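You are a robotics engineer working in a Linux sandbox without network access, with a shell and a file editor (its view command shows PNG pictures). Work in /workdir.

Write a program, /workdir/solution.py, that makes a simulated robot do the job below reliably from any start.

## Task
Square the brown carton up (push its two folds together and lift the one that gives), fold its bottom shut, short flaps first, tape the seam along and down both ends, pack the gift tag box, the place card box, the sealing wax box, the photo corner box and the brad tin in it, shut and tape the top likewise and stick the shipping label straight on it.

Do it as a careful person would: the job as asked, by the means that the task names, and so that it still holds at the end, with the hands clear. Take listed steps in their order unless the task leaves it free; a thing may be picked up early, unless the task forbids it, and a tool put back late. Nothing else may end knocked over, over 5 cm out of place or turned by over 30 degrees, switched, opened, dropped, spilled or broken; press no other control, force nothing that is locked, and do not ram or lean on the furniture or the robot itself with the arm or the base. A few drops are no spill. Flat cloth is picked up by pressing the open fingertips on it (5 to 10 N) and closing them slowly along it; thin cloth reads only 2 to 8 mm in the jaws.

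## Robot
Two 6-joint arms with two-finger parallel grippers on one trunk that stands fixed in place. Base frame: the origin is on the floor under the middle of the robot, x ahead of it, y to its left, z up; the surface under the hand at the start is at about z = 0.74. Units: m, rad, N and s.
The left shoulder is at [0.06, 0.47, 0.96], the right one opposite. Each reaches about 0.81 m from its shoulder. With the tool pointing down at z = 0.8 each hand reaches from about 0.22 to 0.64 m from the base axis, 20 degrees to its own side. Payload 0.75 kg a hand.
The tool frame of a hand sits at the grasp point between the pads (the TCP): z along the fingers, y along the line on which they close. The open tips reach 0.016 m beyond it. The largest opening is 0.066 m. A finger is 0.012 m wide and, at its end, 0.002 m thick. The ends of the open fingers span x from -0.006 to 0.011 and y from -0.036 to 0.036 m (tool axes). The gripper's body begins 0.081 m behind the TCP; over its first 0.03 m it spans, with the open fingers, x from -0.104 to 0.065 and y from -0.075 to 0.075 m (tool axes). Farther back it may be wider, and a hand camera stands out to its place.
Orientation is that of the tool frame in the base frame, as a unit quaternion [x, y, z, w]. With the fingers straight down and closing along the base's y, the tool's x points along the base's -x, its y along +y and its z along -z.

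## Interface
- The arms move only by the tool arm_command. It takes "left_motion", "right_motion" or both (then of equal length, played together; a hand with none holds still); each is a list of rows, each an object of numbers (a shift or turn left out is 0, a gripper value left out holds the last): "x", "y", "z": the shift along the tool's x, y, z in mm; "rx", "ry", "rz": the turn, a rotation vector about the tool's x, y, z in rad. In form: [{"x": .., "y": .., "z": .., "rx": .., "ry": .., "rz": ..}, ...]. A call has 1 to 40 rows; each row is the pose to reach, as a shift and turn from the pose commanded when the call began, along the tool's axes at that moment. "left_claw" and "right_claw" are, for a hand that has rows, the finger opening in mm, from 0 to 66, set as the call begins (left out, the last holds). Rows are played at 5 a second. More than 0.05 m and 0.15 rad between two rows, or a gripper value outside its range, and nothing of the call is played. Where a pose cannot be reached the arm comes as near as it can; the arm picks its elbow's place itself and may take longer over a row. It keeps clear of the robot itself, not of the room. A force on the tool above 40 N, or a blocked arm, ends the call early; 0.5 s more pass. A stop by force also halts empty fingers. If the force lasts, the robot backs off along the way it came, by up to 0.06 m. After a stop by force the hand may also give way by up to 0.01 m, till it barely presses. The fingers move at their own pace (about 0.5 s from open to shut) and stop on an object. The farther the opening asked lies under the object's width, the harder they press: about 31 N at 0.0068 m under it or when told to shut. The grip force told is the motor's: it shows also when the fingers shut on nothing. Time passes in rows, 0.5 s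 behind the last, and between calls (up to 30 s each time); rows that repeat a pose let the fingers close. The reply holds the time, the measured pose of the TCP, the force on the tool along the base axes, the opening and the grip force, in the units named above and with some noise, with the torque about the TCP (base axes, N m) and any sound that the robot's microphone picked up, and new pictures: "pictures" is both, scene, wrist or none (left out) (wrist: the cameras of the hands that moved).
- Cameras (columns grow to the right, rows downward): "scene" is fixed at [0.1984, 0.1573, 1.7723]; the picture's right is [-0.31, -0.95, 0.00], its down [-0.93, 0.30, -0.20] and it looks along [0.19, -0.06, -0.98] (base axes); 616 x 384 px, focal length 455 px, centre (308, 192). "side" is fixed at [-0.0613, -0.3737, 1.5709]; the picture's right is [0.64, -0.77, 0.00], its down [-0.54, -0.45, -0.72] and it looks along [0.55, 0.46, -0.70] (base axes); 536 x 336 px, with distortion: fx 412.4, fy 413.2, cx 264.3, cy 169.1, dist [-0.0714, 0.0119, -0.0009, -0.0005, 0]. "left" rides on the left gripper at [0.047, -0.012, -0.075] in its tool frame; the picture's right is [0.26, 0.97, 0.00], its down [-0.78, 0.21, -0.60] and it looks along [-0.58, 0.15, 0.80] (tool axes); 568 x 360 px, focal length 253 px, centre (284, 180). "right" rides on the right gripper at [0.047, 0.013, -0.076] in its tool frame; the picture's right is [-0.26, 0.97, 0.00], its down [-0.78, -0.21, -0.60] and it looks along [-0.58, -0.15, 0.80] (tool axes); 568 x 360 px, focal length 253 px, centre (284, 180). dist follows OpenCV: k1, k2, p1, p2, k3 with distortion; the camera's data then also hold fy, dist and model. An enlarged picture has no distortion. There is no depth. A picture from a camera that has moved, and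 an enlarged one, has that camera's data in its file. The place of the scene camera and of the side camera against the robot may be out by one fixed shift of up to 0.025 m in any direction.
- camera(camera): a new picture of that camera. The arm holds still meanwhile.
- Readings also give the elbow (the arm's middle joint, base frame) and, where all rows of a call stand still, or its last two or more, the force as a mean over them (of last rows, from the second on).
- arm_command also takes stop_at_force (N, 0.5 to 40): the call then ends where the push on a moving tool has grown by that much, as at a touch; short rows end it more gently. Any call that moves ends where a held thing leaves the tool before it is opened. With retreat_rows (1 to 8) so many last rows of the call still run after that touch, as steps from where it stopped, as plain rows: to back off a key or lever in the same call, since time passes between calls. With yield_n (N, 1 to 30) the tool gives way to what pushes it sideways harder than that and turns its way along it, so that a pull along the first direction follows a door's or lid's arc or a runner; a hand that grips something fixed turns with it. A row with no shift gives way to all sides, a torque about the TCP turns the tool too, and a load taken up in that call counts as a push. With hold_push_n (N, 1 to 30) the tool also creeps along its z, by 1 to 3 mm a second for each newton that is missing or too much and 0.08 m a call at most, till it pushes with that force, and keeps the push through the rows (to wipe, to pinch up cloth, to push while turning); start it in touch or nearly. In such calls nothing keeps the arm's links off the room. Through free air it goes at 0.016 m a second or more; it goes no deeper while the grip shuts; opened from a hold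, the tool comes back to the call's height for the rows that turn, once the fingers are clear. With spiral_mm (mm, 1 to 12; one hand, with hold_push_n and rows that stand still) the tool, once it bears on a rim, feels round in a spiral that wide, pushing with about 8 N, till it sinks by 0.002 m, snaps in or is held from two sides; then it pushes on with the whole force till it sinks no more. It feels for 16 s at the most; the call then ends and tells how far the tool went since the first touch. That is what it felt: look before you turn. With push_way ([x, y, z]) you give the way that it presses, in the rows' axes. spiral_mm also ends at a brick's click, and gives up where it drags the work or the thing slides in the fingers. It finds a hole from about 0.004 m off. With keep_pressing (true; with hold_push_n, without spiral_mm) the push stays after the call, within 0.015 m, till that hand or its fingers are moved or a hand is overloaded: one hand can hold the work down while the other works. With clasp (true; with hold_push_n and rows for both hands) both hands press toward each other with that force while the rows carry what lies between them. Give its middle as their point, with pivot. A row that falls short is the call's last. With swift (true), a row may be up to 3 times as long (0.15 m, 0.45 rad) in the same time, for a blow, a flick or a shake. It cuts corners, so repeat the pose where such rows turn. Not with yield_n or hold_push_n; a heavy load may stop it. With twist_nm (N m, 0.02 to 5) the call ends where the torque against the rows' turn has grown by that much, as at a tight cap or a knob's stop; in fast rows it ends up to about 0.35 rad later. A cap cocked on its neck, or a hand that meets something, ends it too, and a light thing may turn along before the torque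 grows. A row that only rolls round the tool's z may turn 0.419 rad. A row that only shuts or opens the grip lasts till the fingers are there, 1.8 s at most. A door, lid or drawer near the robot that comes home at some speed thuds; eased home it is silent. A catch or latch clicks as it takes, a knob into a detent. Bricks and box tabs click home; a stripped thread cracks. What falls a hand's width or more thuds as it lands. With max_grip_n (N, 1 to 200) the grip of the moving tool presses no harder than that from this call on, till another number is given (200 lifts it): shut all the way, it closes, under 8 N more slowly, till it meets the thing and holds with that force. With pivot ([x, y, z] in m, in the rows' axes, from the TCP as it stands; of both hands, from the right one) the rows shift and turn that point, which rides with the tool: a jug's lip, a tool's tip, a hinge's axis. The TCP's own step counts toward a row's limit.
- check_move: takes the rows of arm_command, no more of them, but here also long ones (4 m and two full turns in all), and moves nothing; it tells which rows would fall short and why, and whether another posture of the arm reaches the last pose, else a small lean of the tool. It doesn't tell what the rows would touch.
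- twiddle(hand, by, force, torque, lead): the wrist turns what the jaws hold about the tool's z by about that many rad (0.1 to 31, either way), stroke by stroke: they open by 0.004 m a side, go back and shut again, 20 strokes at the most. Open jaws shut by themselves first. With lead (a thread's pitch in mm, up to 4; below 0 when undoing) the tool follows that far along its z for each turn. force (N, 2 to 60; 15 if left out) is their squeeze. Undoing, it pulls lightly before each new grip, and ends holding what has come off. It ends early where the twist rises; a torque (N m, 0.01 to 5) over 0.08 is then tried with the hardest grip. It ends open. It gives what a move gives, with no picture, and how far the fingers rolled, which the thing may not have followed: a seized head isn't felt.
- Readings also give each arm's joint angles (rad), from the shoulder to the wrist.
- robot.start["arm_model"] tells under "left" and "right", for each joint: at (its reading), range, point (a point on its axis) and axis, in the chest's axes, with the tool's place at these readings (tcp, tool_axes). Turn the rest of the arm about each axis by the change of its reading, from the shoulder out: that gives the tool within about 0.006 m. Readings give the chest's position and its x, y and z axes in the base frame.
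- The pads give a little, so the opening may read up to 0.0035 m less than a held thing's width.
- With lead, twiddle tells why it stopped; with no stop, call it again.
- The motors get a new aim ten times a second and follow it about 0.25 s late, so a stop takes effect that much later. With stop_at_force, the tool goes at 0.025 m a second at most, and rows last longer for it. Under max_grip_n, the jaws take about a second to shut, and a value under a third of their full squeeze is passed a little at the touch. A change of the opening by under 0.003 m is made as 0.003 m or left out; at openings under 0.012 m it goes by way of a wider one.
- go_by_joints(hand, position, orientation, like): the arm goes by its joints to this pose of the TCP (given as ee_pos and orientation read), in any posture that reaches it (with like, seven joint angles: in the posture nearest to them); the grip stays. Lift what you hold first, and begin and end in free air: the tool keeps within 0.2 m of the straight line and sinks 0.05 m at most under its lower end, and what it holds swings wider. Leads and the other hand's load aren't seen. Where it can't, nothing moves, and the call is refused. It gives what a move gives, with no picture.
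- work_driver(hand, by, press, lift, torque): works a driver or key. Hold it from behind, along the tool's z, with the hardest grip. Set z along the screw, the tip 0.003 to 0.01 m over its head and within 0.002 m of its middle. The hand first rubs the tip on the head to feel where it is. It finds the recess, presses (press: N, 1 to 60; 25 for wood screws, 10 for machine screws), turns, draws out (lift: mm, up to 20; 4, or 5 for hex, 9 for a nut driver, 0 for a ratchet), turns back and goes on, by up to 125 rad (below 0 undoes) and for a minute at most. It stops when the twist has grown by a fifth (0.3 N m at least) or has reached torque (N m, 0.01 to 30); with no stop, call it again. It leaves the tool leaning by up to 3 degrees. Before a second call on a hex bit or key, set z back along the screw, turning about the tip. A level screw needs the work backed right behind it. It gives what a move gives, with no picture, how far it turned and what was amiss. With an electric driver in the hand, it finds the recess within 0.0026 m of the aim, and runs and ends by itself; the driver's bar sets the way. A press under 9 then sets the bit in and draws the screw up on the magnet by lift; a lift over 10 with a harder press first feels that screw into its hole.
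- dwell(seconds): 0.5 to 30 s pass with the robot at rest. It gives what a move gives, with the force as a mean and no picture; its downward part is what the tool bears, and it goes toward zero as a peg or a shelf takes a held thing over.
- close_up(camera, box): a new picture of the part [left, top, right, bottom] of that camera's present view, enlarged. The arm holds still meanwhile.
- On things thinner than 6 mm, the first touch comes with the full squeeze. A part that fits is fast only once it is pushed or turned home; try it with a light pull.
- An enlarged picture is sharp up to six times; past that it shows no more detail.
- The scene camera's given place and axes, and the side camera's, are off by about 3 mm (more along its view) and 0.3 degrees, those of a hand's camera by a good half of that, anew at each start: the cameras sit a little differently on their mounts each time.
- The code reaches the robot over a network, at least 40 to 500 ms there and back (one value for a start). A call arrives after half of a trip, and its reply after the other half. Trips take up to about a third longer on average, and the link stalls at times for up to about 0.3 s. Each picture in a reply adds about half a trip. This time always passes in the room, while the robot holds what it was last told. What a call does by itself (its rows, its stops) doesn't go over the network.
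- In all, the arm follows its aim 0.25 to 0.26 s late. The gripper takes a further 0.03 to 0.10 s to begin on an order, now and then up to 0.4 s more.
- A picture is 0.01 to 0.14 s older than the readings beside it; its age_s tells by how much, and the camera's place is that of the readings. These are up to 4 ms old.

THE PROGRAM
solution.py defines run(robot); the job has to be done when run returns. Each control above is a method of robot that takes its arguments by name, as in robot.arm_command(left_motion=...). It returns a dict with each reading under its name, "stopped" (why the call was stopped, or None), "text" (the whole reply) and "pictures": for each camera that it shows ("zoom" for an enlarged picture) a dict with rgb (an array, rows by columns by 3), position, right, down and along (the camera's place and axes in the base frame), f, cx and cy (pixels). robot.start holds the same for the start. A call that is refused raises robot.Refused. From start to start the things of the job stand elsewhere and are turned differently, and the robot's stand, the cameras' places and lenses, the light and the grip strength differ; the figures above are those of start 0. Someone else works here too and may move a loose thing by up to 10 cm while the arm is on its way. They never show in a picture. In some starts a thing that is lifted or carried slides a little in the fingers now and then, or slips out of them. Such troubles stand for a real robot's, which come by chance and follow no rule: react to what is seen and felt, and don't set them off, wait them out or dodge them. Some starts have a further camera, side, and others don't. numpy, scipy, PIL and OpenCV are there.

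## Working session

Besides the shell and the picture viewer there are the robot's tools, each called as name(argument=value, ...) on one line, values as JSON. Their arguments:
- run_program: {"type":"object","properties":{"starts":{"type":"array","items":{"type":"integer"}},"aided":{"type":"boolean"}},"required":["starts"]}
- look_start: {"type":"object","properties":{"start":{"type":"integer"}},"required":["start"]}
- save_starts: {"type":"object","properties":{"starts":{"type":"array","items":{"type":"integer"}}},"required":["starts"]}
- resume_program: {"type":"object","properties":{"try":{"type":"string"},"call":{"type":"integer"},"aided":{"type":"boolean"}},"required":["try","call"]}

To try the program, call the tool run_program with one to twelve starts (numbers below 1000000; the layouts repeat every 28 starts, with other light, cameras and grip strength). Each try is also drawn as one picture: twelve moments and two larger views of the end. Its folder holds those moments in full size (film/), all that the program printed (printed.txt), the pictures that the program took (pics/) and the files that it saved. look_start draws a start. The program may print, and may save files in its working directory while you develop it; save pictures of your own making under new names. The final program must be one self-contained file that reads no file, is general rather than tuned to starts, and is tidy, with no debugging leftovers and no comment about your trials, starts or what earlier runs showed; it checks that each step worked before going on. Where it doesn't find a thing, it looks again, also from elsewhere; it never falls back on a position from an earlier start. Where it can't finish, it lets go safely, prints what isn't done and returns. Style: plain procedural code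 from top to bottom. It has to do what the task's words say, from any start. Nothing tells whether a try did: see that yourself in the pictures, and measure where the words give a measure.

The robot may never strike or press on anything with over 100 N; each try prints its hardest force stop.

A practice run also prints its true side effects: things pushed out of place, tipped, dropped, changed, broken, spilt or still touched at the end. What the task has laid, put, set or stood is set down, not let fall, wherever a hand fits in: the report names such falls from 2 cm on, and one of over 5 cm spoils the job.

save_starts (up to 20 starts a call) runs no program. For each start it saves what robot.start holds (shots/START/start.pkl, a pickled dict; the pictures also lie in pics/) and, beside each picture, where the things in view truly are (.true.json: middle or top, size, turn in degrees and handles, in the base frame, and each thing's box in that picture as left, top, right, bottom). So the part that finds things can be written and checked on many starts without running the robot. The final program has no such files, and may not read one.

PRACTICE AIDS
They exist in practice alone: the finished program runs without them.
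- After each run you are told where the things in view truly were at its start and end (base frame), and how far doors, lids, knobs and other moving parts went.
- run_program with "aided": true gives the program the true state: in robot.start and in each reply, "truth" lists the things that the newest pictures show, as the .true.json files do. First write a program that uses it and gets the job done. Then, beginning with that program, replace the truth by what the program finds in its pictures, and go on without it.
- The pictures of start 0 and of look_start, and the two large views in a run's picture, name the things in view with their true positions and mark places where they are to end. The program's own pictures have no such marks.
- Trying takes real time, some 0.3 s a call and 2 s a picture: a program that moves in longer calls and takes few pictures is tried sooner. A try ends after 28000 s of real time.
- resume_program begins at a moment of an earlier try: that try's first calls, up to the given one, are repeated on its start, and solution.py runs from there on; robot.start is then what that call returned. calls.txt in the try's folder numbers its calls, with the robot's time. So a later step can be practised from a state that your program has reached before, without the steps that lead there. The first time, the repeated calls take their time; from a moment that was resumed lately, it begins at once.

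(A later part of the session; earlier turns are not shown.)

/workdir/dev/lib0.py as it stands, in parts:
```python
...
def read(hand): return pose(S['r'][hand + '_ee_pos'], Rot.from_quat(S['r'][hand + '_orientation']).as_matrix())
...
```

```bash
cd /workdir; ls tmp/extra.py && ./mk; ./mc 181_start134; ./mc 181_start132
```

```text
tmp/extra.py
drop0:214 drop1:264
drop0:172 drop1:263 drop2:404 drop3:484
```

resume_program(try="181_start134", call=264, aided=true)

```text
start 134: the program ran to its end; ended at 646 s after 83 calls; force stops 0; side effects: none; picture: runs/182_start134/film.png
truly, at the start (base frame, m): brown carton middle [0.429, 0.092, 0.742], turned -93.0 degrees; gift tag box middle [0.52, 0.39, 0.759], turned -93.0 degrees; brown carton inside top [0.387, 0.094, 0.819], turned -93.0 degrees; place card box middle [0.52, 0.3, 0.76], turned -87.0 degrees; sealing wax box middle [0.385, 0.39, 0.757], turned -87.0 degrees; photo corner box middle [0.41, 0.3, 0.758], turned -93.0 degrees; brad tin middle [0.33, 0.3, 0.756], turned -90.0 degrees; shipping label middle [0.399, -0.458, 0.815], turned -75.0 degrees; brown carton back bottom flap middle [0.334, -0.053, 0.751], turned to 0.1 degrees (shut 90.0, open 0.0); brown carton back wall middle [0.421, -0.058, 0.751], turned to 178.0 degrees (shut 90.0, open 0.0); brown carton front bottom flap middle [0.343, 0.097, 0.742], turned to -0.1 degrees (shut 90.0, open 0.0); brown carton right bottom flap middle [0.336, -0.088, 0.744], turned to -0.1 degrees (shut 90.0, open 0.0); brown carton left bottom flap middle [0.349, 0.131, 0.748], turned to 0.1 degrees (shut 90.0, open 0.0); brown carton left wall middle [0.431, 0.127, 0.748], turned to 2.0 degrees (shut 90.0, open 0.0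); brown carton back top flap middle [0.507, -0.063, 0.751], turned to 0.1 degrees (shut 90.0, open 0.0); order tray middle [0.435, 0.345, 0.745], turned -90.0 degrees
truly, at the end (base frame, m): brown carton middle [0.314, 0.1, 0.864], turned -87.0 degrees; gift tag box middle [0.52, 0.39, 0.759], turned -93.0 degrees; brown carton inside top [0.391, 0.104, 0.906], turned -87.0 degrees; place card box middle [0.52, 0.3, 0.76], turned -87.0 degrees; sealing wax box middle [0.385, 0.39, 0.757], turned -87.0 degrees; photo corner box middle [0.41, 0.3, 0.758], turned -93.0 degrees; brad tin middle [0.33, 0.3, 0.756], turned -90.0 degrees; shipping label middle [0.383, -0.46, 0.815], turned -60.0 degrees; label feeder middle [0.405, -0.447, 0.777], turned -60.0 degrees
truly, parts that move: brown carton back bottom flap turns from 90 (shut) to 0 (open) degrees: 0.1 at the start, -1.5 to 90.5 on the way, 44.4 at the end; brown carton back wall turns from 90 (shut) to 0 (open) degrees: 178 at the start, 54.5 to 178 on the way, 92.6 at the end; brown carton front bottom flap turns from 90 (shut) to 0 (open) degrees: -0.1 at the start, -1.5 to 90.4 on the way, 44.9 at the end; brown carton right bottom flap turns from 90 (shut) to 0 (open) degrees: -0.1 at the start, -0.1 to 162.1 on the way, 95.9 at the end; brown carton left bottom flap turns from 90 (shut) to 0 (open) degrees: 0.1 at the start, 0 to 158.8 on the way, 93 at the end; brown carton left wall turns from 90 (shut) to 0 (open) degrees: 2 at the start, 2 to 125.5 on the way, 87.4 at the end; brown carton back top flap turns from 90 (shut) to 0 (open) degrees: 0.1 at the start, -0.1 to 2.3 on the way, 0.9 at the end; brown carton front top flap turns from 90 (shut) to 0 (open) degrees: -0.1 at the start, -0.1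 to 2.4 on the way, 1.1 at the end
```

```bash
cd /workdir; cut -c1-170 runs/182_start134/log.txt | grep -v "carton " | head -40
```

```text
 432 resumed /workdir/runs/181_start134/marks/00432.0_drop1.pkl 432.0
 432 tape gun scene 0 [ 566 -354] 14.4 m0.18
 432 tape gun scene 1 [ 567 -366] 5.9 m0.20
 432 fit_gun [3] ('face down', 352, [431, -292, 136]) ('l at 3 degrees', 94, [359, -344, 160])
 432 fit_gun [4] ('face down', 1307, [429, -292, 136]) ('l at 3 degrees', 360, [383, -347, 156])
 447 fit_gun [4, 5] ('face down', 3068, [423, -285, 136]) (' at 15 degrees', 1027, [376, -341, 160])
 455 SLIDE face down tip [-0.11 -0.08  1.57] [ 423 -285  136] [ 491 -251    0]
 486 tape gun scene 9 [ 378 -389] 155.8 m0.27
 486 tape gun scene 10 [ 377 -386] 154.8 m0.29
 486 fit_gun [12] ('face down', 372, [431, -292, 136]) ('l at 3 degrees', 106, [364, -347, 160])
 486 fit_gun [13] ('face down', 1381, [429, -292, 136]) ('l at 3 degrees', 446, [377, -343, 156])
 501 fit_gun [13, 14] ('face down', 3444, [424, -284, 136]) (' at 15 degrees', 1068, [379, -341, 159])
 509 SLIDE face down tip [-0.1  -0.07  1.59] [ 424 -284  136] [ 494 -247    0]
 509 SLIDE face down  [-0.1   0.05  1.59] [ 424 -284  136] [ 476 -210  102]
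 539 DRAG face down [ 424 -284  136] [ 447 -240  136]
 539 tape gun scene 16 [ 417 -370] 152.2 m0.15
 539 tape gun scene 17 [ 416 -373] 155.2 m0.16
 539 fit_gun [19] ('face down', 829, [450, -264, 131]) (' at 39 degrees', 89, [525, -398, -51])
 539 fit_gun [20] ('face down', 3243, [452, -264, 131]) (' at 51 degrees', 679, [464, -248, -46])
 554 fit_gun [20, 21] ('face down', 5322, [452, -264, 131]) ('at -21 degrees', -91, [417, -334, 154])
 562 SLIDE face down tip [-0.02  0.05  1.59] [ 452 -264  131] [ 487 -193   40]
 597 tape gun scene 23 [ 495 -318] 7.8 m0.30
 597 tape gun scene 24 [ 494 -320] 7.8 m0.30
 597 fit_gun [26] ('at -21 degrees', 2130, [450, -267, 44]) (' at -9 degrees', 1757, [449, -270, 38])
 597 fit_gun [27] ('at -21 degrees', 8330, [450, -267, 44]) (' at -9 degrees', 6832, [449, -268, 38])
 612 fit_gun [27, 28] ('at -21 degrees', 14476, [449, -268, 44]) (' at -9 degrees', 11839, [449, -268, 42])
 620 SLIDE on its roll at -21 degrees tip [0.03 0.47 1.22] [ 449 -268   44] [ 448 -236   -1]
 646 tape gun scene 30 [ 444 -226] -8.7 m0.95
 646 tape gun scene 31 [ 443 -227] -9.0 m0.97
 646 RESULT True
```

```bash
cd /workdir; rm -f tmp/extra.py; ./mk final; python3 -c "import ast;ast.parse(open('solution.py').read())"; grep -c "" solution.py; grep -n "DEV\|log(\|open(" solution.py | head; cp -r src src_bak_183
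```

```text
2617
485:        return np.log(np.exp(-np.clip(margins(x), -2, 2) / 0.02).sum())
576:MAT_COLOUR = np.array([-0.35, -0.27, np.log(135)])
630:    rgb = np.log(cv2.GaussianBlur(picture['rgb'].astype(np.float32), (0, 0), blur) + 3)
651:    grey = np.log(picture['rgb'].astype(np.float32).sum(2) + 10)
1427:def stands_open():
1447:        if stands_open():
```

run_program(starts=[191,193,194,195,197,198,199,200,201,202,203,204])

```text
start 191: the program ran to its end; ended at 1536 s after 978 calls; force stops 0; side effects: none; picture: runs/183_start191/film.png
truly, at the start (base frame, m): brown carton middle [0.406, 0.085, 0.742], turned -82.0 degrees; gift tag box middle [0.52, 0.39, 0.759], turned -93.0 degrees; brown carton inside top [0.364, 0.079, 0.818], turned -82.0 degrees; place card box middle [0.52, 0.3, 0.76], turned -87.0 degrees; sealing wax box middle [0.385, 0.39, 0.757], turned -87.0 degrees; photo corner box middle [0.41, 0.3, 0.758], turned -93.0 degrees; brad tin middle [0.33, 0.3, 0.756], turned -90.0 degrees; shipping label middle [0.358, -0.416, 0.815], turned -86.0 degrees; brown carton back bottom flap middle [0.342, -0.076, 0.751], turned to 0.0 degrees (shut 90.0, open 0.0); brown carton front bottom flap middle [0.32, 0.073, 0.742], turned to 0.0 degrees (shut 90.0, open 0.0); brown carton left bottom flap middle [0.319, 0.108, 0.748], turned to 0.0 degrees (shut 90.0, open 0.0); brown carton back wall middle [0.428, -0.063, 0.751], turned to 178.0 degrees (shut 90.0, open 0.0); order tray middle [0.435, 0.345, 0.745], turned -90.0 degrees; brown carton left wall middle [0.401, 0.12, 0.748], turned to 2.0 degrees (shut 90.0, open 0.0); brown carton back top flap middle [0.513, -0.05, 0.751], turned to 0.0 degrees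 (shut 90.0, open 0.0); brown carton front top flap middle [0.491, 0.098, 0.742], turned to 0.0 degrees (shut 90.0, open 0.0)
truly, at the end (base frame, m): brown carton middle [0.392, 0.053, 0.79], turned -22.0 degrees; brown carton inside top [0.363, -0.018, 0.748], turned -22.0 degrees; place card box middle [0.36, -0.024, 0.787], turned 161.0 degrees; sealing wax box middle [0.388, -0.041, 0.758], turned 161.0 degrees; photo corner box middle [0.369, 0.001, 0.815], turned 161.0 degrees; brad tin middle [0.357, -0.055, 0.812], turned 161.0 degrees; shipping label middle [0.357, -0.038, 0.84], turned -112.0 degrees; label feeder middle [0.384, -0.415, 0.777], turned -86.0 degrees
truly, parts that move: brown carton back bottom flap turns from 90 (shut) to 0 (open) degrees: 0 at the start, -1.5 to 90.7 on the way, 90 at the end; brown carton front bottom flap turns from 90 (shut) to 0 (open) degrees: 0 at the start, -1.4 to 90.6 on the way, 90 at the end; brown carton left bottom flap turns from 90 (shut) to 0 (open) degrees: 0 at the start, 0 to 161.8 on the way, 89.7 at the end; brown carton back wall turns from 90 (shut) to 0 (open) degrees: 178 at the start, 55.9 to 178 on the way, 92.6 at the end; brown carton left wall turns from 90 (shut) to 0 (open) degrees: 2 at the start, 2 to 124.1 on the way, 87.4 at the end; brown carton back top flap turns from 90 (shut) to 0 (open) degrees: 0 at the start, -0.8 to 90.4 on the way, 90.4 at the end; brown carton front top flap turns from 90 (shut) to 0 (open) degrees: 0 at the start, -0.8 to 90.4 on the way, 90.3 at the end; brown carton left top flap turns from 90 (shut) to 0 (open) degrees: 0 at the start, -0.1 to 155.4 on the way, 90.7 at the end

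start 193: the program ran to its end; ended at 1361 s after 856 calls; force stops 0; side effects: none; picture: runs/183_start193/film.png
truly, at the start (base frame, m): brown carton middle [0.458, -0.023, 0.742], turned -81.0 degrees; gift tag box middle [0.57, 0.29, 0.759], turned -93.0 degrees; brown carton inside top [0.417, -0.029, 0.818], turned -81.0 degrees; place card box middle [0.57, 0.2, 0.76], turned -87.0 degrees; sealing wax box middle [0.435, 0.29, 0.757], turned -87.0 degrees; photo corner box middle [0.46, 0.2, 0.758], turned -93.0 degrees; brad tin middle [0.38, 0.2, 0.756], turned -90.0 degrees; shipping label middle [0.525, -0.532, 0.815], turned -116.0 degrees; brown carton front bottom flap middle [0.373, -0.037, 0.742], turned to 0.0 degrees (shut 90.0, open 0.0); brown carton left bottom flap middle [0.371, -0.001, 0.748], turned to 0.0 degrees (shut 90.0, open 0.0); brown carton back bottom flap middle [0.397, -0.185, 0.751], turned to 0.0 degrees (shut 90.0, open 0.0); brown carton left wall middle [0.453, 0.012, 0.748], turned to 2.0 degrees (shut 90.0, open 0.0); brown carton back wall middle [0.482, -0.171, 0.751], turned to 178.0 degrees (shut 90.0, open 0.0); brown carton left top flap middle [0.534, 0.025, 0.748], turned to 0.0 degrees (shut 90.0, open 0.0); brown carton front top flap middle [0.543, -0.009, 0.742], turned to 0.0 degrees (shut 90.0, open 0.0); brown carton back top flap middle [0.567, -0.157, 0.751], turned to 0.0 degrees (shut 90.0, open 0.0)
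truly, at the end (base frame, m): brown carton middle [0.407, 0.052, 0.79], turned -21.0 degrees; gift tag box middle [0.355, -0.026, 0.76], turned 161.0 degrees; brown carton inside top [0.379, -0.019, 0.748], turned -21.0 degrees; place card box middle [0.378, -0.025, 0.787], turned 161.0 degrees; sealing wax box middle [0.404, -0.042, 0.758], turned 160.0 degrees; photo corner box middle [0.39, -0.002, 0.815], turned 160.0 degrees; brad tin middle [0.372, -0.054, 0.813], turned -150.0 degrees; shipping label middle [0.371, -0.035, 0.84], turned -112.0 degrees; label feeder middle [0.548, -0.544, 0.777], turned -116.0 degrees
truly, parts that move: brown carton front bottom flap turns from 90 (shut) to 0 (open) degrees: 0 at the start, -1.4 to 90.5 on the way, 90 at the end; brown carton left bottom flap turns from 90 (shut) to 0 (open) degrees: 0 at the start, 0 to 172 on the way, 89.7 at the end; brown carton back bottom flap turns from 90 (shut) to 0 (open) degrees: 0 at the start, -1.4 to 90.6 on the way, 90 at the end; brown carton left wall turns from 90 (shut) to 0 (open) degrees: 2 at the start, 2 to 124.9 on the way, 87.6 at the end; brown carton back wall turns from 90 (shut) to 0 (open) degrees: 178 at the start, 55.1 to 178 on the way, 92.4 at the end; brown carton left top flap turns from 90 (shut) to 0 (open) degrees: 0 at the start, 0 to 167 on the way, 96.6 at the end; brown carton front top flap turns from 90 (shut) to 0 (open) degrees: 0 at the start, -0.3 to 90.5 on the way, 90.5 at the end; brown carton back top flap turns from 90 (shut) to 0 (open) degrees: 0 at the start, -0.5 to 90.5 on the way, 90.4 at the end

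start 194: the program ran to its end; ended at 1556 s after 833 calls; force stops 0; side effects: none; picture: runs/183_start194/film.png
truly, at the start (base frame, m): brown carton middle [0.402, 0.135, 0.742], turned -71.0 degrees; gift tag box middle [0.529, 0.434, 0.759], turned -94.0 degrees; brown carton inside top [0.362, 0.122, 0.818], turned -71.0 degrees; place card box middle [0.527, 0.344, 0.76], turned -88.0 degrees; sealing wax box middle [0.394, 0.436, 0.757], turned -88.0 degrees; photo corner box middle [0.417, 0.346, 0.758], turned -94.0 degrees; brad tin middle [0.337, 0.347, 0.756], turned -91.0 degrees; shipping label middle [0.483, -0.404, 0.815], turned -55.0 degrees; brown carton back bottom flap middle [0.368, -0.034, 0.751], turned to 0.0 degrees (shut 90.0, open 0.0); brown carton front bottom flap middle [0.32, 0.108, 0.742], turned to 0.0 degrees (shut 90.0, open 0.0); brown carton left bottom flap middle [0.313, 0.142, 0.748], turned to 0.0 degrees (shut 90.0, open 0.0); brown carton back wall middle [0.45, -0.007, 0.751], turned to 178.0 degrees (shut 90.0, open 0.0); order tray middle [0.443, 0.39, 0.745], turned -91.0 degrees; brown carton left wall middle [0.391, 0.168, 0.748], turned to 2.0 degrees (shut 90.0, open 0.0); blue tape gun middle [0.414, -0.199, 0.769], turned -12.0 degrees; brown carton left top flap middle [0.469, 0.195, 0.748], turned to 0.0 degrees (shut 90.0, open 0.0)
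truly, at the end (base frame, m): brown carton middle [0.382, 0.144, 0.79], turned -22.0 degrees; gift tag box middle [0.327, 0.067, 0.76], turned 160.0 degrees; brown carton inside top [0.354, 0.073, 0.748], turned -22.0 degrees; place card box middle [0.351, 0.069, 0.787], turned 161.0 degrees; sealing wax box middle [0.379, 0.051, 0.758], turned 160.0 degrees; photo corner box middle [0.366, 0.091, 0.814], turned 161.0 degrees; brad tin middle [0.351, 0.037, 0.812], turned 163.0 degrees; shipping label middle [0.345, 0.061, 0.84], turned -112.0 degrees
truly, parts that move: brown carton back bottom flap turns from 90 (shut) to 0 (open) degrees: 0 at the start, -1.5 to 90.7 on the way, 90 at the end; brown carton front bottom flap turns from 90 (shut) to 0 (open) degrees: 0 at the start, -1.4 to 90.7 on the way, 90 at the end; brown carton left bottom flap turns from 90 (shut) to 0 (open) degrees: 0 at the start, 0 to 166.1 on the way, 89.7 at the end; brown carton back wall turns from 90 (shut) to 0 (open) degrees: 178 at the start, 53 to 178 on the way, 92.6 at the end; brown carton left wall turns from 90 (shut) to 0 (open) degrees: 2 at the start, 2 to 127 on the way, 87.4 at the end; brown carton left top flap turns from 90 (shut) to 0 (open) degrees: 0 at the start, 0 to 172 on the way, 98.2 at the end; brown carton back top flap turns from 90 (shut) to 0 (open) degrees: 0 at the start, -1.4 to 90.5 on the way, 90.4 at the end; brown carton front top flap turns from 90 (shut) to 0 (open) degrees: 0 at the start, -1.2 to 90.5 on the way, 90.5 at the end

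start 195: the program ran to its end; ended at 1636 s after 863 calls; force stops 1, the hardest at 40 N; side effects: none; picture: runs/183_start195/film.png
truly, at the start (base frame, m): brown carton middle [0.476, 0.025, 0.742], turned -91.0 degrees; gift tag box middle [0.568, 0.33, 0.759], turned -96.0 degrees; brown carton inside top [0.434, 0.026, 0.818], turned -91.0 degrees; place card box middle [0.564, 0.24, 0.76], turned -90.0 degrees; sealing wax box middle [0.433, 0.336, 0.757], turned -90.0 degrees; photo corner box middle [0.454, 0.245, 0.758], turned -96.0 degrees; brad tin middle [0.375, 0.248, 0.756], turned -93.0 degrees; shipping label middle [0.493, -0.508, 0.815], turned -73.0 degrees; order tray middle [0.481, 0.289, 0.745], turned -93.0 degrees; brown carton back bottom flap middle [0.386, -0.122, 0.751], turned to 0.0 degrees (shut 90.0, open 0.0); brown carton front bottom flap middle [0.39, 0.027, 0.742], turned to 0.0 degrees (shut 90.0, open 0.0); brown carton left bottom flap middle [0.394, 0.062, 0.748], turned to 0.0 degrees (shut 90.0, open 0.0); brown carton back wall middle [0.473, -0.124, 0.751], turned to 178.0 degrees (shut 90.0, open 0.0); brown carton left wall middle [0.477, 0.061, 0.748], turned to 2.0 degrees (shut 90.0, open 0.0); brown carton back top flap middle [0.559, -0.126, 0.751], turned to 0.0 degrees (shut 90.0, open 0.0); brown carton front top flap middle [0.562, 0.023, 0.742], turned to 0.0 degrees (shut 90.0, open 0.0)
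truly, at the end (base frame, m): brown carton middle [0.406, 0.073, 0.79], turned -20.0 degrees; gift tag box middle [0.353, -0.005, 0.76], turned 162.0 degrees; brown carton inside top [0.38, 0.001, 0.748], turned -20.0 degrees; place card box middle [0.372, -0.003, 0.787], turned 161.0 degrees; sealing wax box middle [0.405, -0.02, 0.758], turned 162.0 degrees; photo corner box middle [0.388, 0.017, 0.815], turned 158.0 degrees; brad tin middle [0.373, -0.035, 0.812], turned 156.0 degrees; shipping label middle [0.375, -0.013, 0.84], turned -110.0 degrees; label feeder middle [0.518, -0.501, 0.777], turned -73.0 degrees
truly, parts that move: brown carton back bottom flap turns from 90 (shut) to 0 (open) degrees: 0 at the start, -1.5 to 90.8 on the way, 90 at the end; brown carton front bottom flap turns from 90 (shut) to 0 (open) degrees: 0 at the start, -1.3 to 90.8 on the way, 90 at the end; brown carton left bottom flap turns from 90 (shut) to 0 (open) degrees: 0 at the start, 0 to 159.5 on the way, 89.7 at the end; brown carton back wall turns from 90 (shut) to 0 (open) degrees: 178 at the start, 56 to 178 on the way, 92.6 at the end; brown carton left wall turns from 90 (shut) to 0 (open) degrees: 2 at the start, 2 to 124 on the way, 87.4 at the end; brown carton back top flap turns from 90 (shut) to 0 (open) degrees: 0 at the start, -1.4 to 90.5 on the way, 90.5 at the end; brown carton front top flap turns from 90 (shut) to 0 (open) degrees: 0 at the start, -0.4 to 90.5 on the way, 90.5 at the end; brown carton left top flap turns from 90 (shut) to 0 (open) degrees: 0 at the start, 0 to 166.2 on the way, 97.6 at the end

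start 197: the program ran to its end; ended at 1624 s after 956 calls; force stops 0; side effects: none; picture: runs/183_start197/film.png
truly, at the start (base frame, m): brown carton middle [0.418, 0.033, 0.742], turned -77.0 degrees; gift tag box middle [0.518, 0.333, 0.759], turned -92.0 degrees; brown carton inside top [0.377, 0.023, 0.818], turned -77.0 degrees; place card box middle [0.52, 0.243, 0.76], turned -86.0 degrees; sealing wax box middle [0.383, 0.33, 0.757], turned -86.0 degrees; photo corner box middle [0.41, 0.241, 0.758], turned -92.0 degrees; brad tin middle [0.33, 0.239, 0.756], turned -89.0 degrees; shipping label middle [0.352, -0.47, 0.815], turned -78.0 degrees; order tray middle [0.434, 0.286, 0.745], turned -89.0 degrees; brown carton back bottom flap middle [0.368, -0.133, 0.751], turned to 0.0 degrees (shut 90.0, open 0.0); brown carton front bottom flap middle [0.334, 0.013, 0.742], turned to 0.0 degrees (shut 90.0, open 0.0); brown carton left bottom flap middle [0.33, 0.048, 0.748], turned to 0.0 degrees (shut 90.0, open 0.0); brown carton left top flap middle [0.491, 0.086, 0.748], turned to 0.0 degrees (shut 90.0, open 0.0); brown carton back wall middle [0.452, -0.113, 0.751], turned to 178.0 degrees (shut 90.0, open 0.0); teal t-shirt middle [0.631, 0.523, 0.776], its own corners (two of the hem, then the upper outer ends) [[0.635, 0.444, 0.745], [0.627, 0.516, 0.745], [0.729, 0.572, 0.745], [0.554, 0.468, 0.745]], the middle of its top edge [0.654, 0.607, 0.749], 20% lying open; brown carton left wall middle [0.41, 0.067, 0.748], turned to 2.0 degrees (shut 90.0, open 0.0)
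truly, at the end (base frame, m): brown carton middle [0.387, 0.076, 0.79], turned -20.0 degrees; gift tag box middle [0.333, -0.004, 0.76], turned 163.0 degrees; brown carton inside top [0.361, 0.004, 0.748], turned -20.0 degrees; place card box middle [0.356, -0.002, 0.787], turned 163.0 degrees; sealing wax box middle [0.383, -0.018, 0.758], turned 162.0 degrees; photo corner box middle [0.369, 0.021, 0.815], turned 163.0 degrees; brad tin middle [0.354, -0.032, 0.812], turned 162.0 degrees; shipping label middle [0.357, -0.011, 0.84], turned -110.0 degrees; label feeder middle [0.377, -0.465, 0.777], turned -78.0 degrees; checked napkin middle [0.609, -0.634, 0.76], its own corners [[0.537, -0.585, 0.741], [0.578, -0.693, 0.741], [0.577, -0.67, 0.778], [0.665, -0.513, 0.743]], 22% lying open
truly, parts that move: brown carton back bottom flap turns from 90 (shut) to 0 (open) degrees: 0 at the start, -1.5 to 90.5 on the way, 90 at the end; brown carton front bottom flap turns from 90 (shut) to 0 (open) degrees: 0 at the start, -1.4 to 90.4 on the way, 90 at the end; brown carton left bottom flap turns from 90 (shut) to 0 (open) degrees: 0 at the start, 0 to 158.5 on the way, 89.7 at the end; brown carton left top flap turns from 90 (shut) to 0 (open) degrees: 0 at the start, 0 to 161.8 on the way, 95.3 at the end; brown carton back wall turns from 90 (shut) to 0 (open) degrees: 178 at the start, 55.3 to 178 on the way, 92.6 at the end; brown carton left wall turns from 90 (shut) to 0 (open) degrees: 2 at the start, 2 to 124.7 on the way, 87.4 at the end; brown carton back top flap turns from 90 (shut) to 0 (open) degrees: 0 at the start, -0.3 to 90.5 on the way, 90.4 at the end; brown carton front top flap turns from 90 (shut) to 0 (open) degrees: 0 at the start, -0.9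 to 90.5 on the way, 90.4 at the end

start 198: the program ran to its end; ended at 1245 s after 836 calls; force stops 0; side effects: none; picture: runs/183_start198/film.png
truly, at the start (base frame, m): brown carton middle [0.413, 0.141, 0.742], turned -96.0 degrees; gift tag box middle [0.502, 0.438, 0.759], turned -91.0 degrees; brown carton inside top [0.371, 0.145, 0.818], turned -96.0 degrees; place card box middle [0.505, 0.348, 0.76], turned -85.0 degrees; sealing wax box middle [0.367, 0.433, 0.757], turned -85.0 degrees; photo corner box middle [0.396, 0.344, 0.758], turned -91.0 degrees; brad tin middle [0.316, 0.341, 0.756], turned -88.0 degrees; shipping label middle [0.409, -0.375, 0.815], turned -106.0 degrees; brown carton back wall middle [0.398, -0.008, 0.751], turned to 178.0 degrees (shut 90.0, open 0.0); brown carton back bottom flap middle [0.312, 0.001, 0.751], turned to 0.0 degrees (shut 90.0, open 0.0); order tray middle [0.419, 0.39, 0.745], turned -88.0 degrees; brown carton back top flap middle [0.484, -0.017, 0.751], turned to 0.0 degrees (shut 90.0, open 0.0); brown carton front bottom flap middle [0.327, 0.15, 0.742], turned to 0.0 degrees (shut 90.0, open 0.0); blue tape gun middle [0.448, -0.198, 0.769], turned -2.0 degrees; brown carton left wall middle [0.416, 0.176, 0.748], turned to 2.0 degrees (shut 90.0, open 0.0); brown carton left bottom flap middle [0.334, 0.184, 0.748], turned to 0.0 degrees (shut 90.0, open 0.0)
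truly, at the end (base frame, m): brown carton middle [0.382, 0.144, 0.79], turned -19.0 degrees; gift tag box middle [0.332, 0.061, 0.76], turned 162.0 degrees; brown carton inside top [0.356, 0.072, 0.748], turned -19.0 degrees; place card box middle [0.355, 0.065, 0.787], turned 163.0 degrees; sealing wax box middle [0.38, 0.048, 0.758], turned 163.0 degrees; photo corner box middle [0.364, 0.091, 0.815], turned 162.0 degrees; brad tin middle [0.351, 0.036, 0.813], turned 165.0 degrees; shipping label middle [0.355, 0.055, 0.84], turned -109.0 degrees; label feeder middle [0.434, -0.382, 0.777], turned -106.0 degrees
truly, parts that move: brown carton back wall turns from 90 (shut) to 0 (open) degrees: 178 at the start, 54.4 to 178 on the way, 92.6 at the end; brown carton back bottom flap turns from 90 (shut) to 0 (open) degrees: 0 at the start, -1.5 to 90.4 on the way, 90 at the end; brown carton back top flap turns from 90 (shut) to 0 (open) degrees: 0 at the start, -1.9 to 90.4 on the way, 90.3 at the end; brown carton front bottom flap turns from 90 (shut) to 0 (open) degrees: 0 at the start, -1.4 to 90.4 on the way, 90 at the end; brown carton left wall turns from 90 (shut) to 0 (open) degrees: 2 at the start, 2 to 125.6 on the way, 87.4 at the end; brown carton left bottom flap turns from 90 (shut) to 0 (open) degrees: 0 at the start, 0 to 160.4 on the way, 89.7 at the end; brown carton front top flap turns from 90 (shut) to 0 (open) degrees: 0 at the start, -0.5 to 90.4 on the way, 90.3 at the end; brown carton left top flap turns from 90 (shut) to 0 (open) degrees: 0 at the start, 0 to 158.4 on the way, 90.4 at the end

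start 199: the program ran to its end; ended at 1719 s after 1135 calls; force stops 1, the hardest at 40 N; side effects: order brads was dropped, not set down; picture: runs/183_start199/film.png
truly, at the start (base frame, m): gift tag box middle [0.52, 0.437, 0.759], turned -92.0 degrees; brown carton inside top [0.343, 0.118, 0.818], turned -77.0 degrees; place card box middle [0.522, 0.347, 0.76], turned -86.0 degrees; sealing wax box middle [0.385, 0.434, 0.757], turned -86.0 degrees; photo corner box middle [0.412, 0.344, 0.758], turned -92.0 degrees; brad tin middle [0.332, 0.342, 0.756], turned -89.0 degrees; shipping label middle [0.397, -0.362, 0.815], turned -98.0 degrees; brown carton back bottom flap middle [0.334, -0.038, 0.751], turned to 0.0 degrees (shut 90.0, open 0.0); brown carton front bottom flap middle [0.3, 0.108, 0.742], turned to 0.0 degrees (shut 90.0, open 0.0); brown carton left bottom flap middle [0.296, 0.143, 0.748], turned to 0.0 degrees (shut 90.0, open 0.0); brown carton back wall middle [0.418, -0.018, 0.751], turned to 178.0 degrees (shut 90.0, open 0.0); brown carton left wall middle [0.376, 0.162, 0.748], turned to 2.0 degrees (shut 90.0, open 0.0); brown carton back top flap middle [0.502, 0.002, 0.751], turned to 0.0 degrees (shut 90.0, open 0.0); brown carton front top flap middle [0.468, 0.148, 0.742], turned to 0.0 degrees (shut 90.0, open 0.0); order tray middle [0.436, 0.39, 0.745], turned -89.0 degrees; brown carton left top flap middle [0.456, 0.181, 0.748], turned to 0.0 degrees (shut 90.0, open 0.0)
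truly, at the end (base frame, m): brown carton middle [0.352, 0.092, 0.79], turned 90.0 degrees; gift tag box middle [0.44, 0.071, 0.76], turned -89.0 degrees; place card box middle [0.432, 0.096, 0.788], turned -91.0 degrees; sealing wax box middle [0.441, 0.124, 0.758], turned -90.0 degrees; photo corner box middle [0.408, 0.098, 0.816], turned -89.0 degrees; brad tin middle [0.477, 0.107, 0.812], turned 112.0 degrees; shipping label middle [0.397, -0.362, 0.815], turned -98.0 degrees; label feeder middle [0.423, -0.366, 0.777], turned -98.0 degrees
truly, parts that move: brown carton back bottom flap turns from 90 (shut) to 0 (open) degrees: 0 at the start, -1.5 to 90.6 on the way, 90.2 at the end; brown carton front bottom flap turns from 90 (shut) to 0 (open) degrees: 0 at the start, -1.4 to 90.4 on the way, 90.3 at the end; brown carton left bottom flap turns from 90 (shut) to 0 (open) degrees: 0 at the start, 0 to 170.5 on the way, 90 at the end; brown carton back wall turns from 90 (shut) to 0 (open) degrees: 178 at the start, 56.6 to 178 on the way, 92.6 at the end; brown carton left wall turns from 90 (shut) to 0 (open) degrees: 2 at the start, 2 to 123.4 on the way, 87.4 at the end; brown carton back top flap turns from 90 (shut) to 0 (open) degrees: 0 at the start, -0.1 to 1.2 on the way, -0.1 at the end; brown carton front top flap turns from 90 (shut) to 0 (open) degrees: 0 at the start, -0.4 to 2.8 on the way, -0.4 at the end; brown carton left top flap turns from 90 (shut) to 0 (open) degrees: 0 at the start, 0 to 1.4 on the way, 1 at the end
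Stopped, as the brad tin could not be packed. Not done: packing it, folding its top shut, taping its top from one end, turning it round, taping its top from the other end, sticking the label on, putting the tape gun back.

start 200: the program ran to its end; ended at 1378 s after 859 calls; force stops 0; side effects: none; picture: runs/183_start200/film.png
truly, at the start (base frame, m): brown carton middle [0.448, 0.06, 0.742], turned -87.0 degrees; gift tag box middle [0.52, 0.39, 0.759], turned -93.0 degrees; brown carton inside top [0.406, 0.057, 0.818], turned -87.0 degrees; place card box middle [0.52, 0.3, 0.76], turned -87.0 degrees; sealing wax box middle [0.385, 0.39, 0.757], turned -87.0 degrees; photo corner box middle [0.41, 0.3, 0.758], turned -93.0 degrees; brad tin middle [0.33, 0.3, 0.756], turned -90.0 degrees; shipping label middle [0.345, -0.457, 0.815], turned -67.0 degrees; order tray middle [0.435, 0.345, 0.745], turned -90.0 degrees; brown carton back bottom flap middle [0.37, -0.095, 0.751], turned to 0.0 degrees (shut 90.0, open 0.0); brown carton right bottom flap middle [0.375, -0.129, 0.744], turned to -0.0 degrees (shut 90.0, open 0.0); brown carton front bottom flap middle [0.362, 0.055, 0.742], turned to 0.0 degrees (shut 90.0, open 0.0); teal t-shirt middle [0.631, 0.573, 0.776], its own corners (two of the hem, then the upper outer ends) [[0.635, 0.494, 0.745], [0.627, 0.566, 0.745], [0.729, 0.622, 0.745], [0.554, 0.518, 0.745]], the middle of its top edge [0.654, 0.657, 0.749], 20% lying open; brown carton left bottom flap middle [0.364, 0.09, 0.748], turned to 0.0 degrees (shut 90.0, open 0.0); brown carton back wall middle [0.456, -0.09, 0.751], turned to 178.0 degrees (shut 90.0, open 0.0); washing tub middle [0.64, 0.57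, 0.775], turned 0.0 degrees
truly, at the end (base frame, m): brown carton middle [0.39, 0.09, 0.79], turned -22.0 degrees; gift tag box middle [0.334, 0.013, 0.76], turned 161.0 degrees; brown carton inside top [0.362, 0.019, 0.748], turned -22.0 degrees; place card box middle [0.358, 0.015, 0.787], turned 161.0 degrees; sealing wax box middle [0.385, -0.005, 0.758], turned 160.0 degrees; photo corner box middle [0.371, 0.036, 0.815], turned 160.0 degrees; brad tin middle [0.355, -0.016, 0.812], turned 160.0 degrees; shipping label middle [0.357, 0.001, 0.84], turned -112.0 degrees; label feeder middle [0.369, -0.447, 0.777], turned -67.0 degrees
truly, parts that move: brown carton back bottom flap turns from 90 (shut) to 0 (open) degrees: 0 at the start, -1.5 to 90.5 on the way, 90 at the end; brown carton right bottom flap turns from 90 (shut) to 0 (open) degrees: -0 at the start, -0 to 165.2 on the way, 89.7 at the end; brown carton front bottom flap turns from 90 (shut) to 0 (open) degrees: 0 at the start, -1.4 to 90.4 on the way, 90 at the end; brown carton left bottom flap turns from 90 (shut) to 0 (open) degrees: 0 at the start, 0 to 156.5 on the way, 89.7 at the end; brown carton back wall turns from 90 (shut) to 0 (open) degrees: 178 at the start, 55.6 to 178 on the way, 92.6 at the end; brown carton left wall turns from 90 (shut) to 0 (open) degrees: 2 at the start, 2 to 124.4 on the way, 87.4 at the end; brown carton back top flap turns from 90 (shut) to 0 (open) degrees: 0 at the start, -0.7 to 90.5 on the way, 90.5 at the end; brown carton front top flap turns from 90 (shut) to 0 (open) degrees: 0 at the start, -0.3 to 90.5 on the way, 90.5 at the end

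start 201: the program ran to its end; ended at 1482 s after 853 calls; force stops 0; side effects: none; picture: runs/183_start201/film.png
truly, at the start (base frame, m): brown carton middle [0.43, 0.09, 0.742], turned -90.0 degrees; gift tag box middle [0.52, 0.39, 0.759], turned -93.0 degrees; brown carton inside top [0.388, 0.09, 0.818], turned -90.0 degrees; place card box middle [0.52, 0.3, 0.76], turned -87.0 degrees; sealing wax box middle [0.385, 0.39, 0.757], turned -87.0 degrees; photo corner box middle [0.41, 0.3, 0.758], turned -93.0 degrees; brad tin middle [0.33, 0.3, 0.756], turned -90.0 degrees; shipping label middle [0.414, -0.425, 0.815], turned -90.0 degrees; order tray middle [0.435, 0.345, 0.745], turned -90.0 degrees; brown carton back bottom flap middle [0.344, -0.06, 0.751], turned to 0.0 degrees (shut 90.0, open 0.0); brown carton left bottom flap middle [0.348, 0.125, 0.748], turned to 0.0 degrees (shut 90.0, open 0.0); brown carton left wall middle [0.43, 0.125, 0.748], turned to 2.0 degrees (shut 90.0, open 0.0); brown carton back wall middle [0.431, -0.06, 0.751], turned to 178.0 degrees (shut 90.0, open 0.0); brown carton front bottom flap middle [0.344, 0.09, 0.742], turned to 0.0 degrees (shut 90.0, open 0.0); brown carton left top flap middle [0.513, 0.125, 0.748], turned to 0.0 degrees (shut 90.0, open 0.0); brown carton back top flap middle [0.517, -0.06, 0.751], turned to 0.0 degrees (shut 90.0, open 0.0)
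truly, at the end (base frame, m): brown carton middle [0.39, 0.133, 0.79], turned -19.0 degrees; gift tag box middle [0.338, 0.051, 0.76], turned 164.0 degrees; brown carton inside top [0.365, 0.061, 0.748], turned -19.0 degrees; place card box middle [0.362, 0.053, 0.787], turned 164.0 degrees; photo corner box middle [0.378, 0.075, 0.814], turned 162.0 degrees; brad tin middle [0.362, 0.022, 0.812], turned 163.0 degrees; shipping label middle [0.361, 0.044, 0.84], turned -107.0 degrees; label feeder middle [0.44, -0.425, 0.777], turned -90.0 degrees
truly, parts that move: brown carton back bottom flap turns from 90 (shut) to 0 (open) degrees: 0 at the start, -1.5 to 90.8 on the way, 90 at the end; brown carton left bottom flap turns from 90 (shut) to 0 (open) degrees: 0 at the start, 0 to 161.3 on the way, 89.7 at the end; brown carton left wall turns from 90 (shut) to 0 (open) degrees: 2 at the start, 2 to 124.5 on the way, 87.4 at the end; brown carton back wall turns from 90 (shut) to 0 (open) degrees: 178 at the start, 55.5 to 178 on the way, 92.6 at the end; brown carton front bottom flap turns from 90 (shut) to 0 (open) degrees: 0 at the start, -1.4 to 90.7 on the way, 90 at the end; brown carton left top flap turns from 90 (shut) to 0 (open) degrees: 0 at the start, 0 to 161.4 on the way, 94.9 at the end; brown carton back top flap turns from 90 (shut) to 0 (open) degrees: 0 at the start, -1.1 to 90.4 on the way, 90.4 at the end; brown carton front top flap turns from 90 (shut) to 0 (open) degrees: 0 at the start, -0.3 to 90.5 on the way, 90.4 at the end

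start 202: the program ran to its end; ended at 1540 s after 993 calls; force stops 1, the hardest at 40 N; side effects: none; picture: runs/183_start202/film.png
truly, at the start (base frame, m): brown carton middle [0.428, 0.015, 0.742], turned -76.0 degrees; gift tag box middle [0.579, 0.325, 0.759], turned -93.0 degrees; brown carton inside top [0.387, 0.005, 0.818], turned -76.0 degrees; place card box middle [0.578, 0.235, 0.76], turned -87.0 degrees; sealing wax box middle [0.444, 0.326, 0.757], turned -87.0 degrees; photo corner box middle [0.468, 0.236, 0.758], turned -93.0 degrees; brad tin middle [0.388, 0.236, 0.756], turned -90.0 degrees; shipping label middle [0.439, -0.502, 0.815], turned -94.0 degrees; order tray middle [0.493, 0.28, 0.745], turned -90.0 degrees; brown carton front bottom flap middle [0.344, -0.006, 0.742], turned to 0.0 degrees (shut 90.0, open 0.0); brown carton left bottom flap middle [0.339, 0.029, 0.748], turned to 0.0 degrees (shut 90.0, open 0.0); brown carton back bottom flap middle [0.38, -0.151, 0.751], turned to 0.0 degrees (shut 90.0, open 0.0); brown carton left wall middle [0.42, 0.049, 0.748], turned to 2.0 degrees (shut 90.0, open 0.0); brown carton back wall middle [0.463, -0.131, 0.751], turned to 178.0 degrees (shut 90.0, open 0.0); brown carton left top flap middle [0.5, 0.069, 0.748], turned to 0.0 degrees (shut 90.0, open 0.0); brown carton front top flap middle [0.512, 0.035, 0.742], turned to 0.0 degrees (shut 90.0, open 0.0)
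truly, at the end (base frame, m): brown carton middle [0.409, 0.071, 0.79], turned -21.0 degrees; gift tag box middle [0.353, -0.008, 0.76], turned 161.0 degrees; brown carton inside top [0.382, -0.001, 0.748], turned -21.0 degrees; place card box middle [0.377, -0.006, 0.787], turned 162.0 degrees; sealing wax box middle [0.405, -0.024, 0.758], turned 162.0 degrees; photo corner box middle [0.39, 0.018, 0.815], turned 162.0 degrees; brad tin middle [0.375, -0.041, 0.812], turned 163.0 degrees; shipping label middle [0.381, -0.016, 0.84], turned -110.0 degrees; label feeder middle [0.465, -0.504, 0.777], turned -94.0 degrees
truly, parts that move: brown carton front bottom flap turns from 90 (shut) to 0 (open) degrees: 0 at the start, -1.4 to 90.4 on the way, 90 at the end; brown carton left bottom flap turns from 90 (shut) to 0 (open) degrees: 0 at the start, 0 to 158.3 on the way, 89.7 at the end; brown carton back bottom flap turns from 90 (shut) to 0 (open) degrees: 0 at the start, -1.5 to 90.6 on the way, 90 at the end; brown carton left wall turns from 90 (shut) to 0 (open) degrees: 2 at the start, 2 to 121.3 on the way, 87.4 at the end; brown carton back wall turns from 90 (shut) to 0 (open) degrees: 178 at the start, 58.8 to 178 on the way, 92.6 at the end; brown carton left top flap turns from 90 (shut) to 0 (open) degrees: 0 at the start, 0 to 169.5 on the way, 97.5 at the end; brown carton front top flap turns from 90 (shut) to 0 (open) degrees: 0 at the start, -0.1 to 90.5 on the way, 90.5 at the end; brown carton back top flap turns from 90 (shut) to 0 (open) degrees: 0 at the start, -1.5 to 90.5 on the way, 90.4 at the end

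start 203: the program ran to its end; ended at 1294 s after 855 calls; force stops 0; side effects: none; picture: runs/183_start203/film.png
truly, at the start (base frame, m): brown carton middle [0.423, 0.044, 0.742], turned -101.0 degrees; gift tag box middle [0.475, 0.331, 0.759], turned -93.0 degrees; brown carton inside top [0.381, 0.052, 0.818], turned -101.0 degrees; place card box middle [0.475, 0.241, 0.76], turned -87.0 degrees; sealing wax box middle [0.34, 0.331, 0.757], turned -87.0 degrees; photo corner box middle [0.365, 0.241, 0.758], turned -93.0 degrees; brad tin middle [0.285, 0.242, 0.756], turned -90.0 degrees; shipping label middle [0.36, -0.463, 0.815], turned -125.0 degrees; order tray middle [0.39, 0.286, 0.745], turned -90.0 degrees; brown carton back bottom flap middle [0.31, -0.087, 0.751], turned to 0.0 degrees (shut 90.0, open 0.0); brown carton left bottom flap middle [0.348, 0.094, 0.748], turned to 0.0 degrees (shut 90.0, open 0.0); brown carton back wall middle [0.394, -0.103, 0.751], turned to 178.0 degrees (shut 90.0, open 0.0); brown carton left wall middle [0.429, 0.078, 0.748], turned to 2.0 degrees (shut 90.0, open 0.0); brown carton front bottom flap middle [0.338, 0.06, 0.742], turned to 0.0 degrees (shut 90.0, open 0.0); brown carton left top flap middle [0.51, 0.063, 0.748], turned to 0.0 degrees (shut 90.0, open 0.0); brown carton back top flap middle [0.479, -0.12, 0.751], turned to 0.0 degrees (shut 90.0, open 0.0)
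truly, at the end (base frame, m): brown carton middle [0.39, 0.099, 0.79], turned -22.0 degrees; gift tag box middle [0.333, 0.02, 0.76], turned 159.0 degrees; brown carton inside top [0.362, 0.027, 0.748], turned -22.0 degrees; place card box middle [0.361, 0.022, 0.787], turned 161.0 degrees; sealing wax box middle [0.386, 0.001, 0.758], turned 160.0 degrees; photo corner box middle [0.37, 0.046, 0.815], turned 160.0 degrees; brad tin middle [0.354, -0.009, 0.813], turned 153.0 degrees; shipping label middle [0.359, 0.009, 0.84], turned -113.0 degrees; label feeder middle [0.381, -0.478, 0.777], turned -125.0 degrees; checked napkin middle [0.609, -0.634, 0.76], its own corners [[0.537, -0.585, 0.741], [0.578, -0.693, 0.741], [0.577, -0.67, 0.778], [0.665, -0.513, 0.743]], 22% lying open
truly, parts that move: brown carton back bottom flap turns from 90 (shut) to 0 (open) degrees: 0 at the start, -1.5 to 90.6 on the way, 90 at the end; brown carton left bottom flap turns from 90 (shut) to 0 (open) degrees: 0 at the start, 0 to 172 on the way, 89.7 at the end; brown carton back wall turns from 90 (shut) to 0 (open) degrees: 178 at the start, 55.6 to 178 on the way, 92.6 at the end; brown carton left wall turns from 90 (shut) to 0 (open) degrees: 2 at the start, 2 to 124.4 on the way, 87.4 at the end; brown carton front bottom flap turns from 90 (shut) to 0 (open) degrees: 0 at the start, -1.4 to 90.6 on the way, 90 at the end; brown carton left top flap turns from 90 (shut) to 0 (open) degrees: 0 at the start, 0 to 160.4 on the way, 92.8 at the end; brown carton back top flap turns from 90 (shut) to 0 (open) degrees: 0 at the start, -1.4 to 90.4 on the way, 90.4 at the end; brown carton front top flap turns from 90 (shut) to 0 (open) degrees: 0 at the start, -0.3 to 90.4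 on the way, 90.4 at the end

start 204: the program ran to its end; ended at 1313 s after 852 calls; force stops 0; side effects: none; picture: runs/183_start204/film.png
truly, at the start (base frame, m): brown carton middle [0.48, 0.19, 0.742], turned -90.0 degrees; gift tag box middle [0.57, 0.49, 0.759], turned -93.0 degrees; brown carton inside top [0.438, 0.19, 0.818], turned -90.0 degrees; place card box middle [0.57, 0.4, 0.76], turned -87.0 degrees; sealing wax box middle [0.435, 0.49, 0.757], turned -87.0 degrees; photo corner box middle [0.46, 0.4, 0.758], turned -93.0 degrees; brad tin middle [0.38, 0.4, 0.756], turned -90.0 degrees; shipping label middle [0.464, -0.325, 0.815], turned -90.0 degrees; brown carton back bottom flap middle [0.394, 0.04, 0.751], turned to 0.0 degrees (shut 90.0, open 0.0); order tray middle [0.485, 0.445, 0.745], turned -90.0 degrees; brown carton back wall middle [0.48, 0.04, 0.751], turned to 178.0 degrees (shut 90.0, open 0.0); brown carton front bottom flap middle [0.394, 0.19, 0.742], turned to 0.0 degrees (shut 90.0, open 0.0); brown carton left bottom flap middle [0.398, 0.225, 0.748], turned to 0.0 degrees (shut 90.0, open 0.0); brown carton back top flap middle [0.567, 0.04, 0.751], turned to 0.0 degrees (shut 90.0, open 0.0); brown carton left wall middle [0.48, 0.225, 0.748], turned to 2.0 degrees (shut 90.0, open 0.0); blue tape gun middle [0.496, -0.165, 0.769], turned 0.0 degrees
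truly, at the end (base frame, m): gift tag box middle [0.339, 0.076, 0.76], turned 164.0 degrees; brown carton inside top [0.363, 0.08, 0.748], turned -20.0 degrees; place card box middle [0.361, 0.074, 0.787], turned 162.0 degrees; sealing wax box middle [0.392, 0.057, 0.758], turned 163.0 degrees; photo corner box middle [0.372, 0.098, 0.815], turned 163.0 degrees; brad tin middle [0.36, 0.046, 0.812], turned 161.0 degrees; shipping label middle [0.355, 0.064, 0.84], turned -110.0 degrees; order tray middle [0.485, 0.445, 0.745], turned -90.0 degrees
truly, parts that move: brown carton back bottom flap turns from 90 (shut) to 0 (open) degrees: 0 at the start, -1.5 to 90.7 on the way, 90 at the end; brown carton back wall turns from 90 (shut) to 0 (open) degrees: 178 at the start, 55.7 to 178 on the way, 92.6 at the end; brown carton front bottom flap turns from 90 (shut) to 0 (open) degrees: 0 at the start, -1.4 to 90.6 on the way, 90 at the end; brown carton left bottom flap turns from 90 (shut) to 0 (open) degrees: 0 at the start, 0 to 162.4 on the way, 89.7 at the end; brown carton back top flap turns from 90 (shut) to 0 (open) degrees: 0 at the start, -0.3 to 90.5 on the way, 90.4 at the end; brown carton left wall turns from 90 (shut) to 0 (open) degrees: 2 at the start, 2 to 124.3 on the way, 87.4 at the end; brown carton front top flap turns from 90 (shut) to 0 (open) degrees: 0 at the start, -0.2 to 90.5 on the way, 90.5 at the end; brown carton left top flap turns from 90 (shut) to 0 (open) degrees: 0 at the start, 0 to 165.6 on the way, 96.2 at the end
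```

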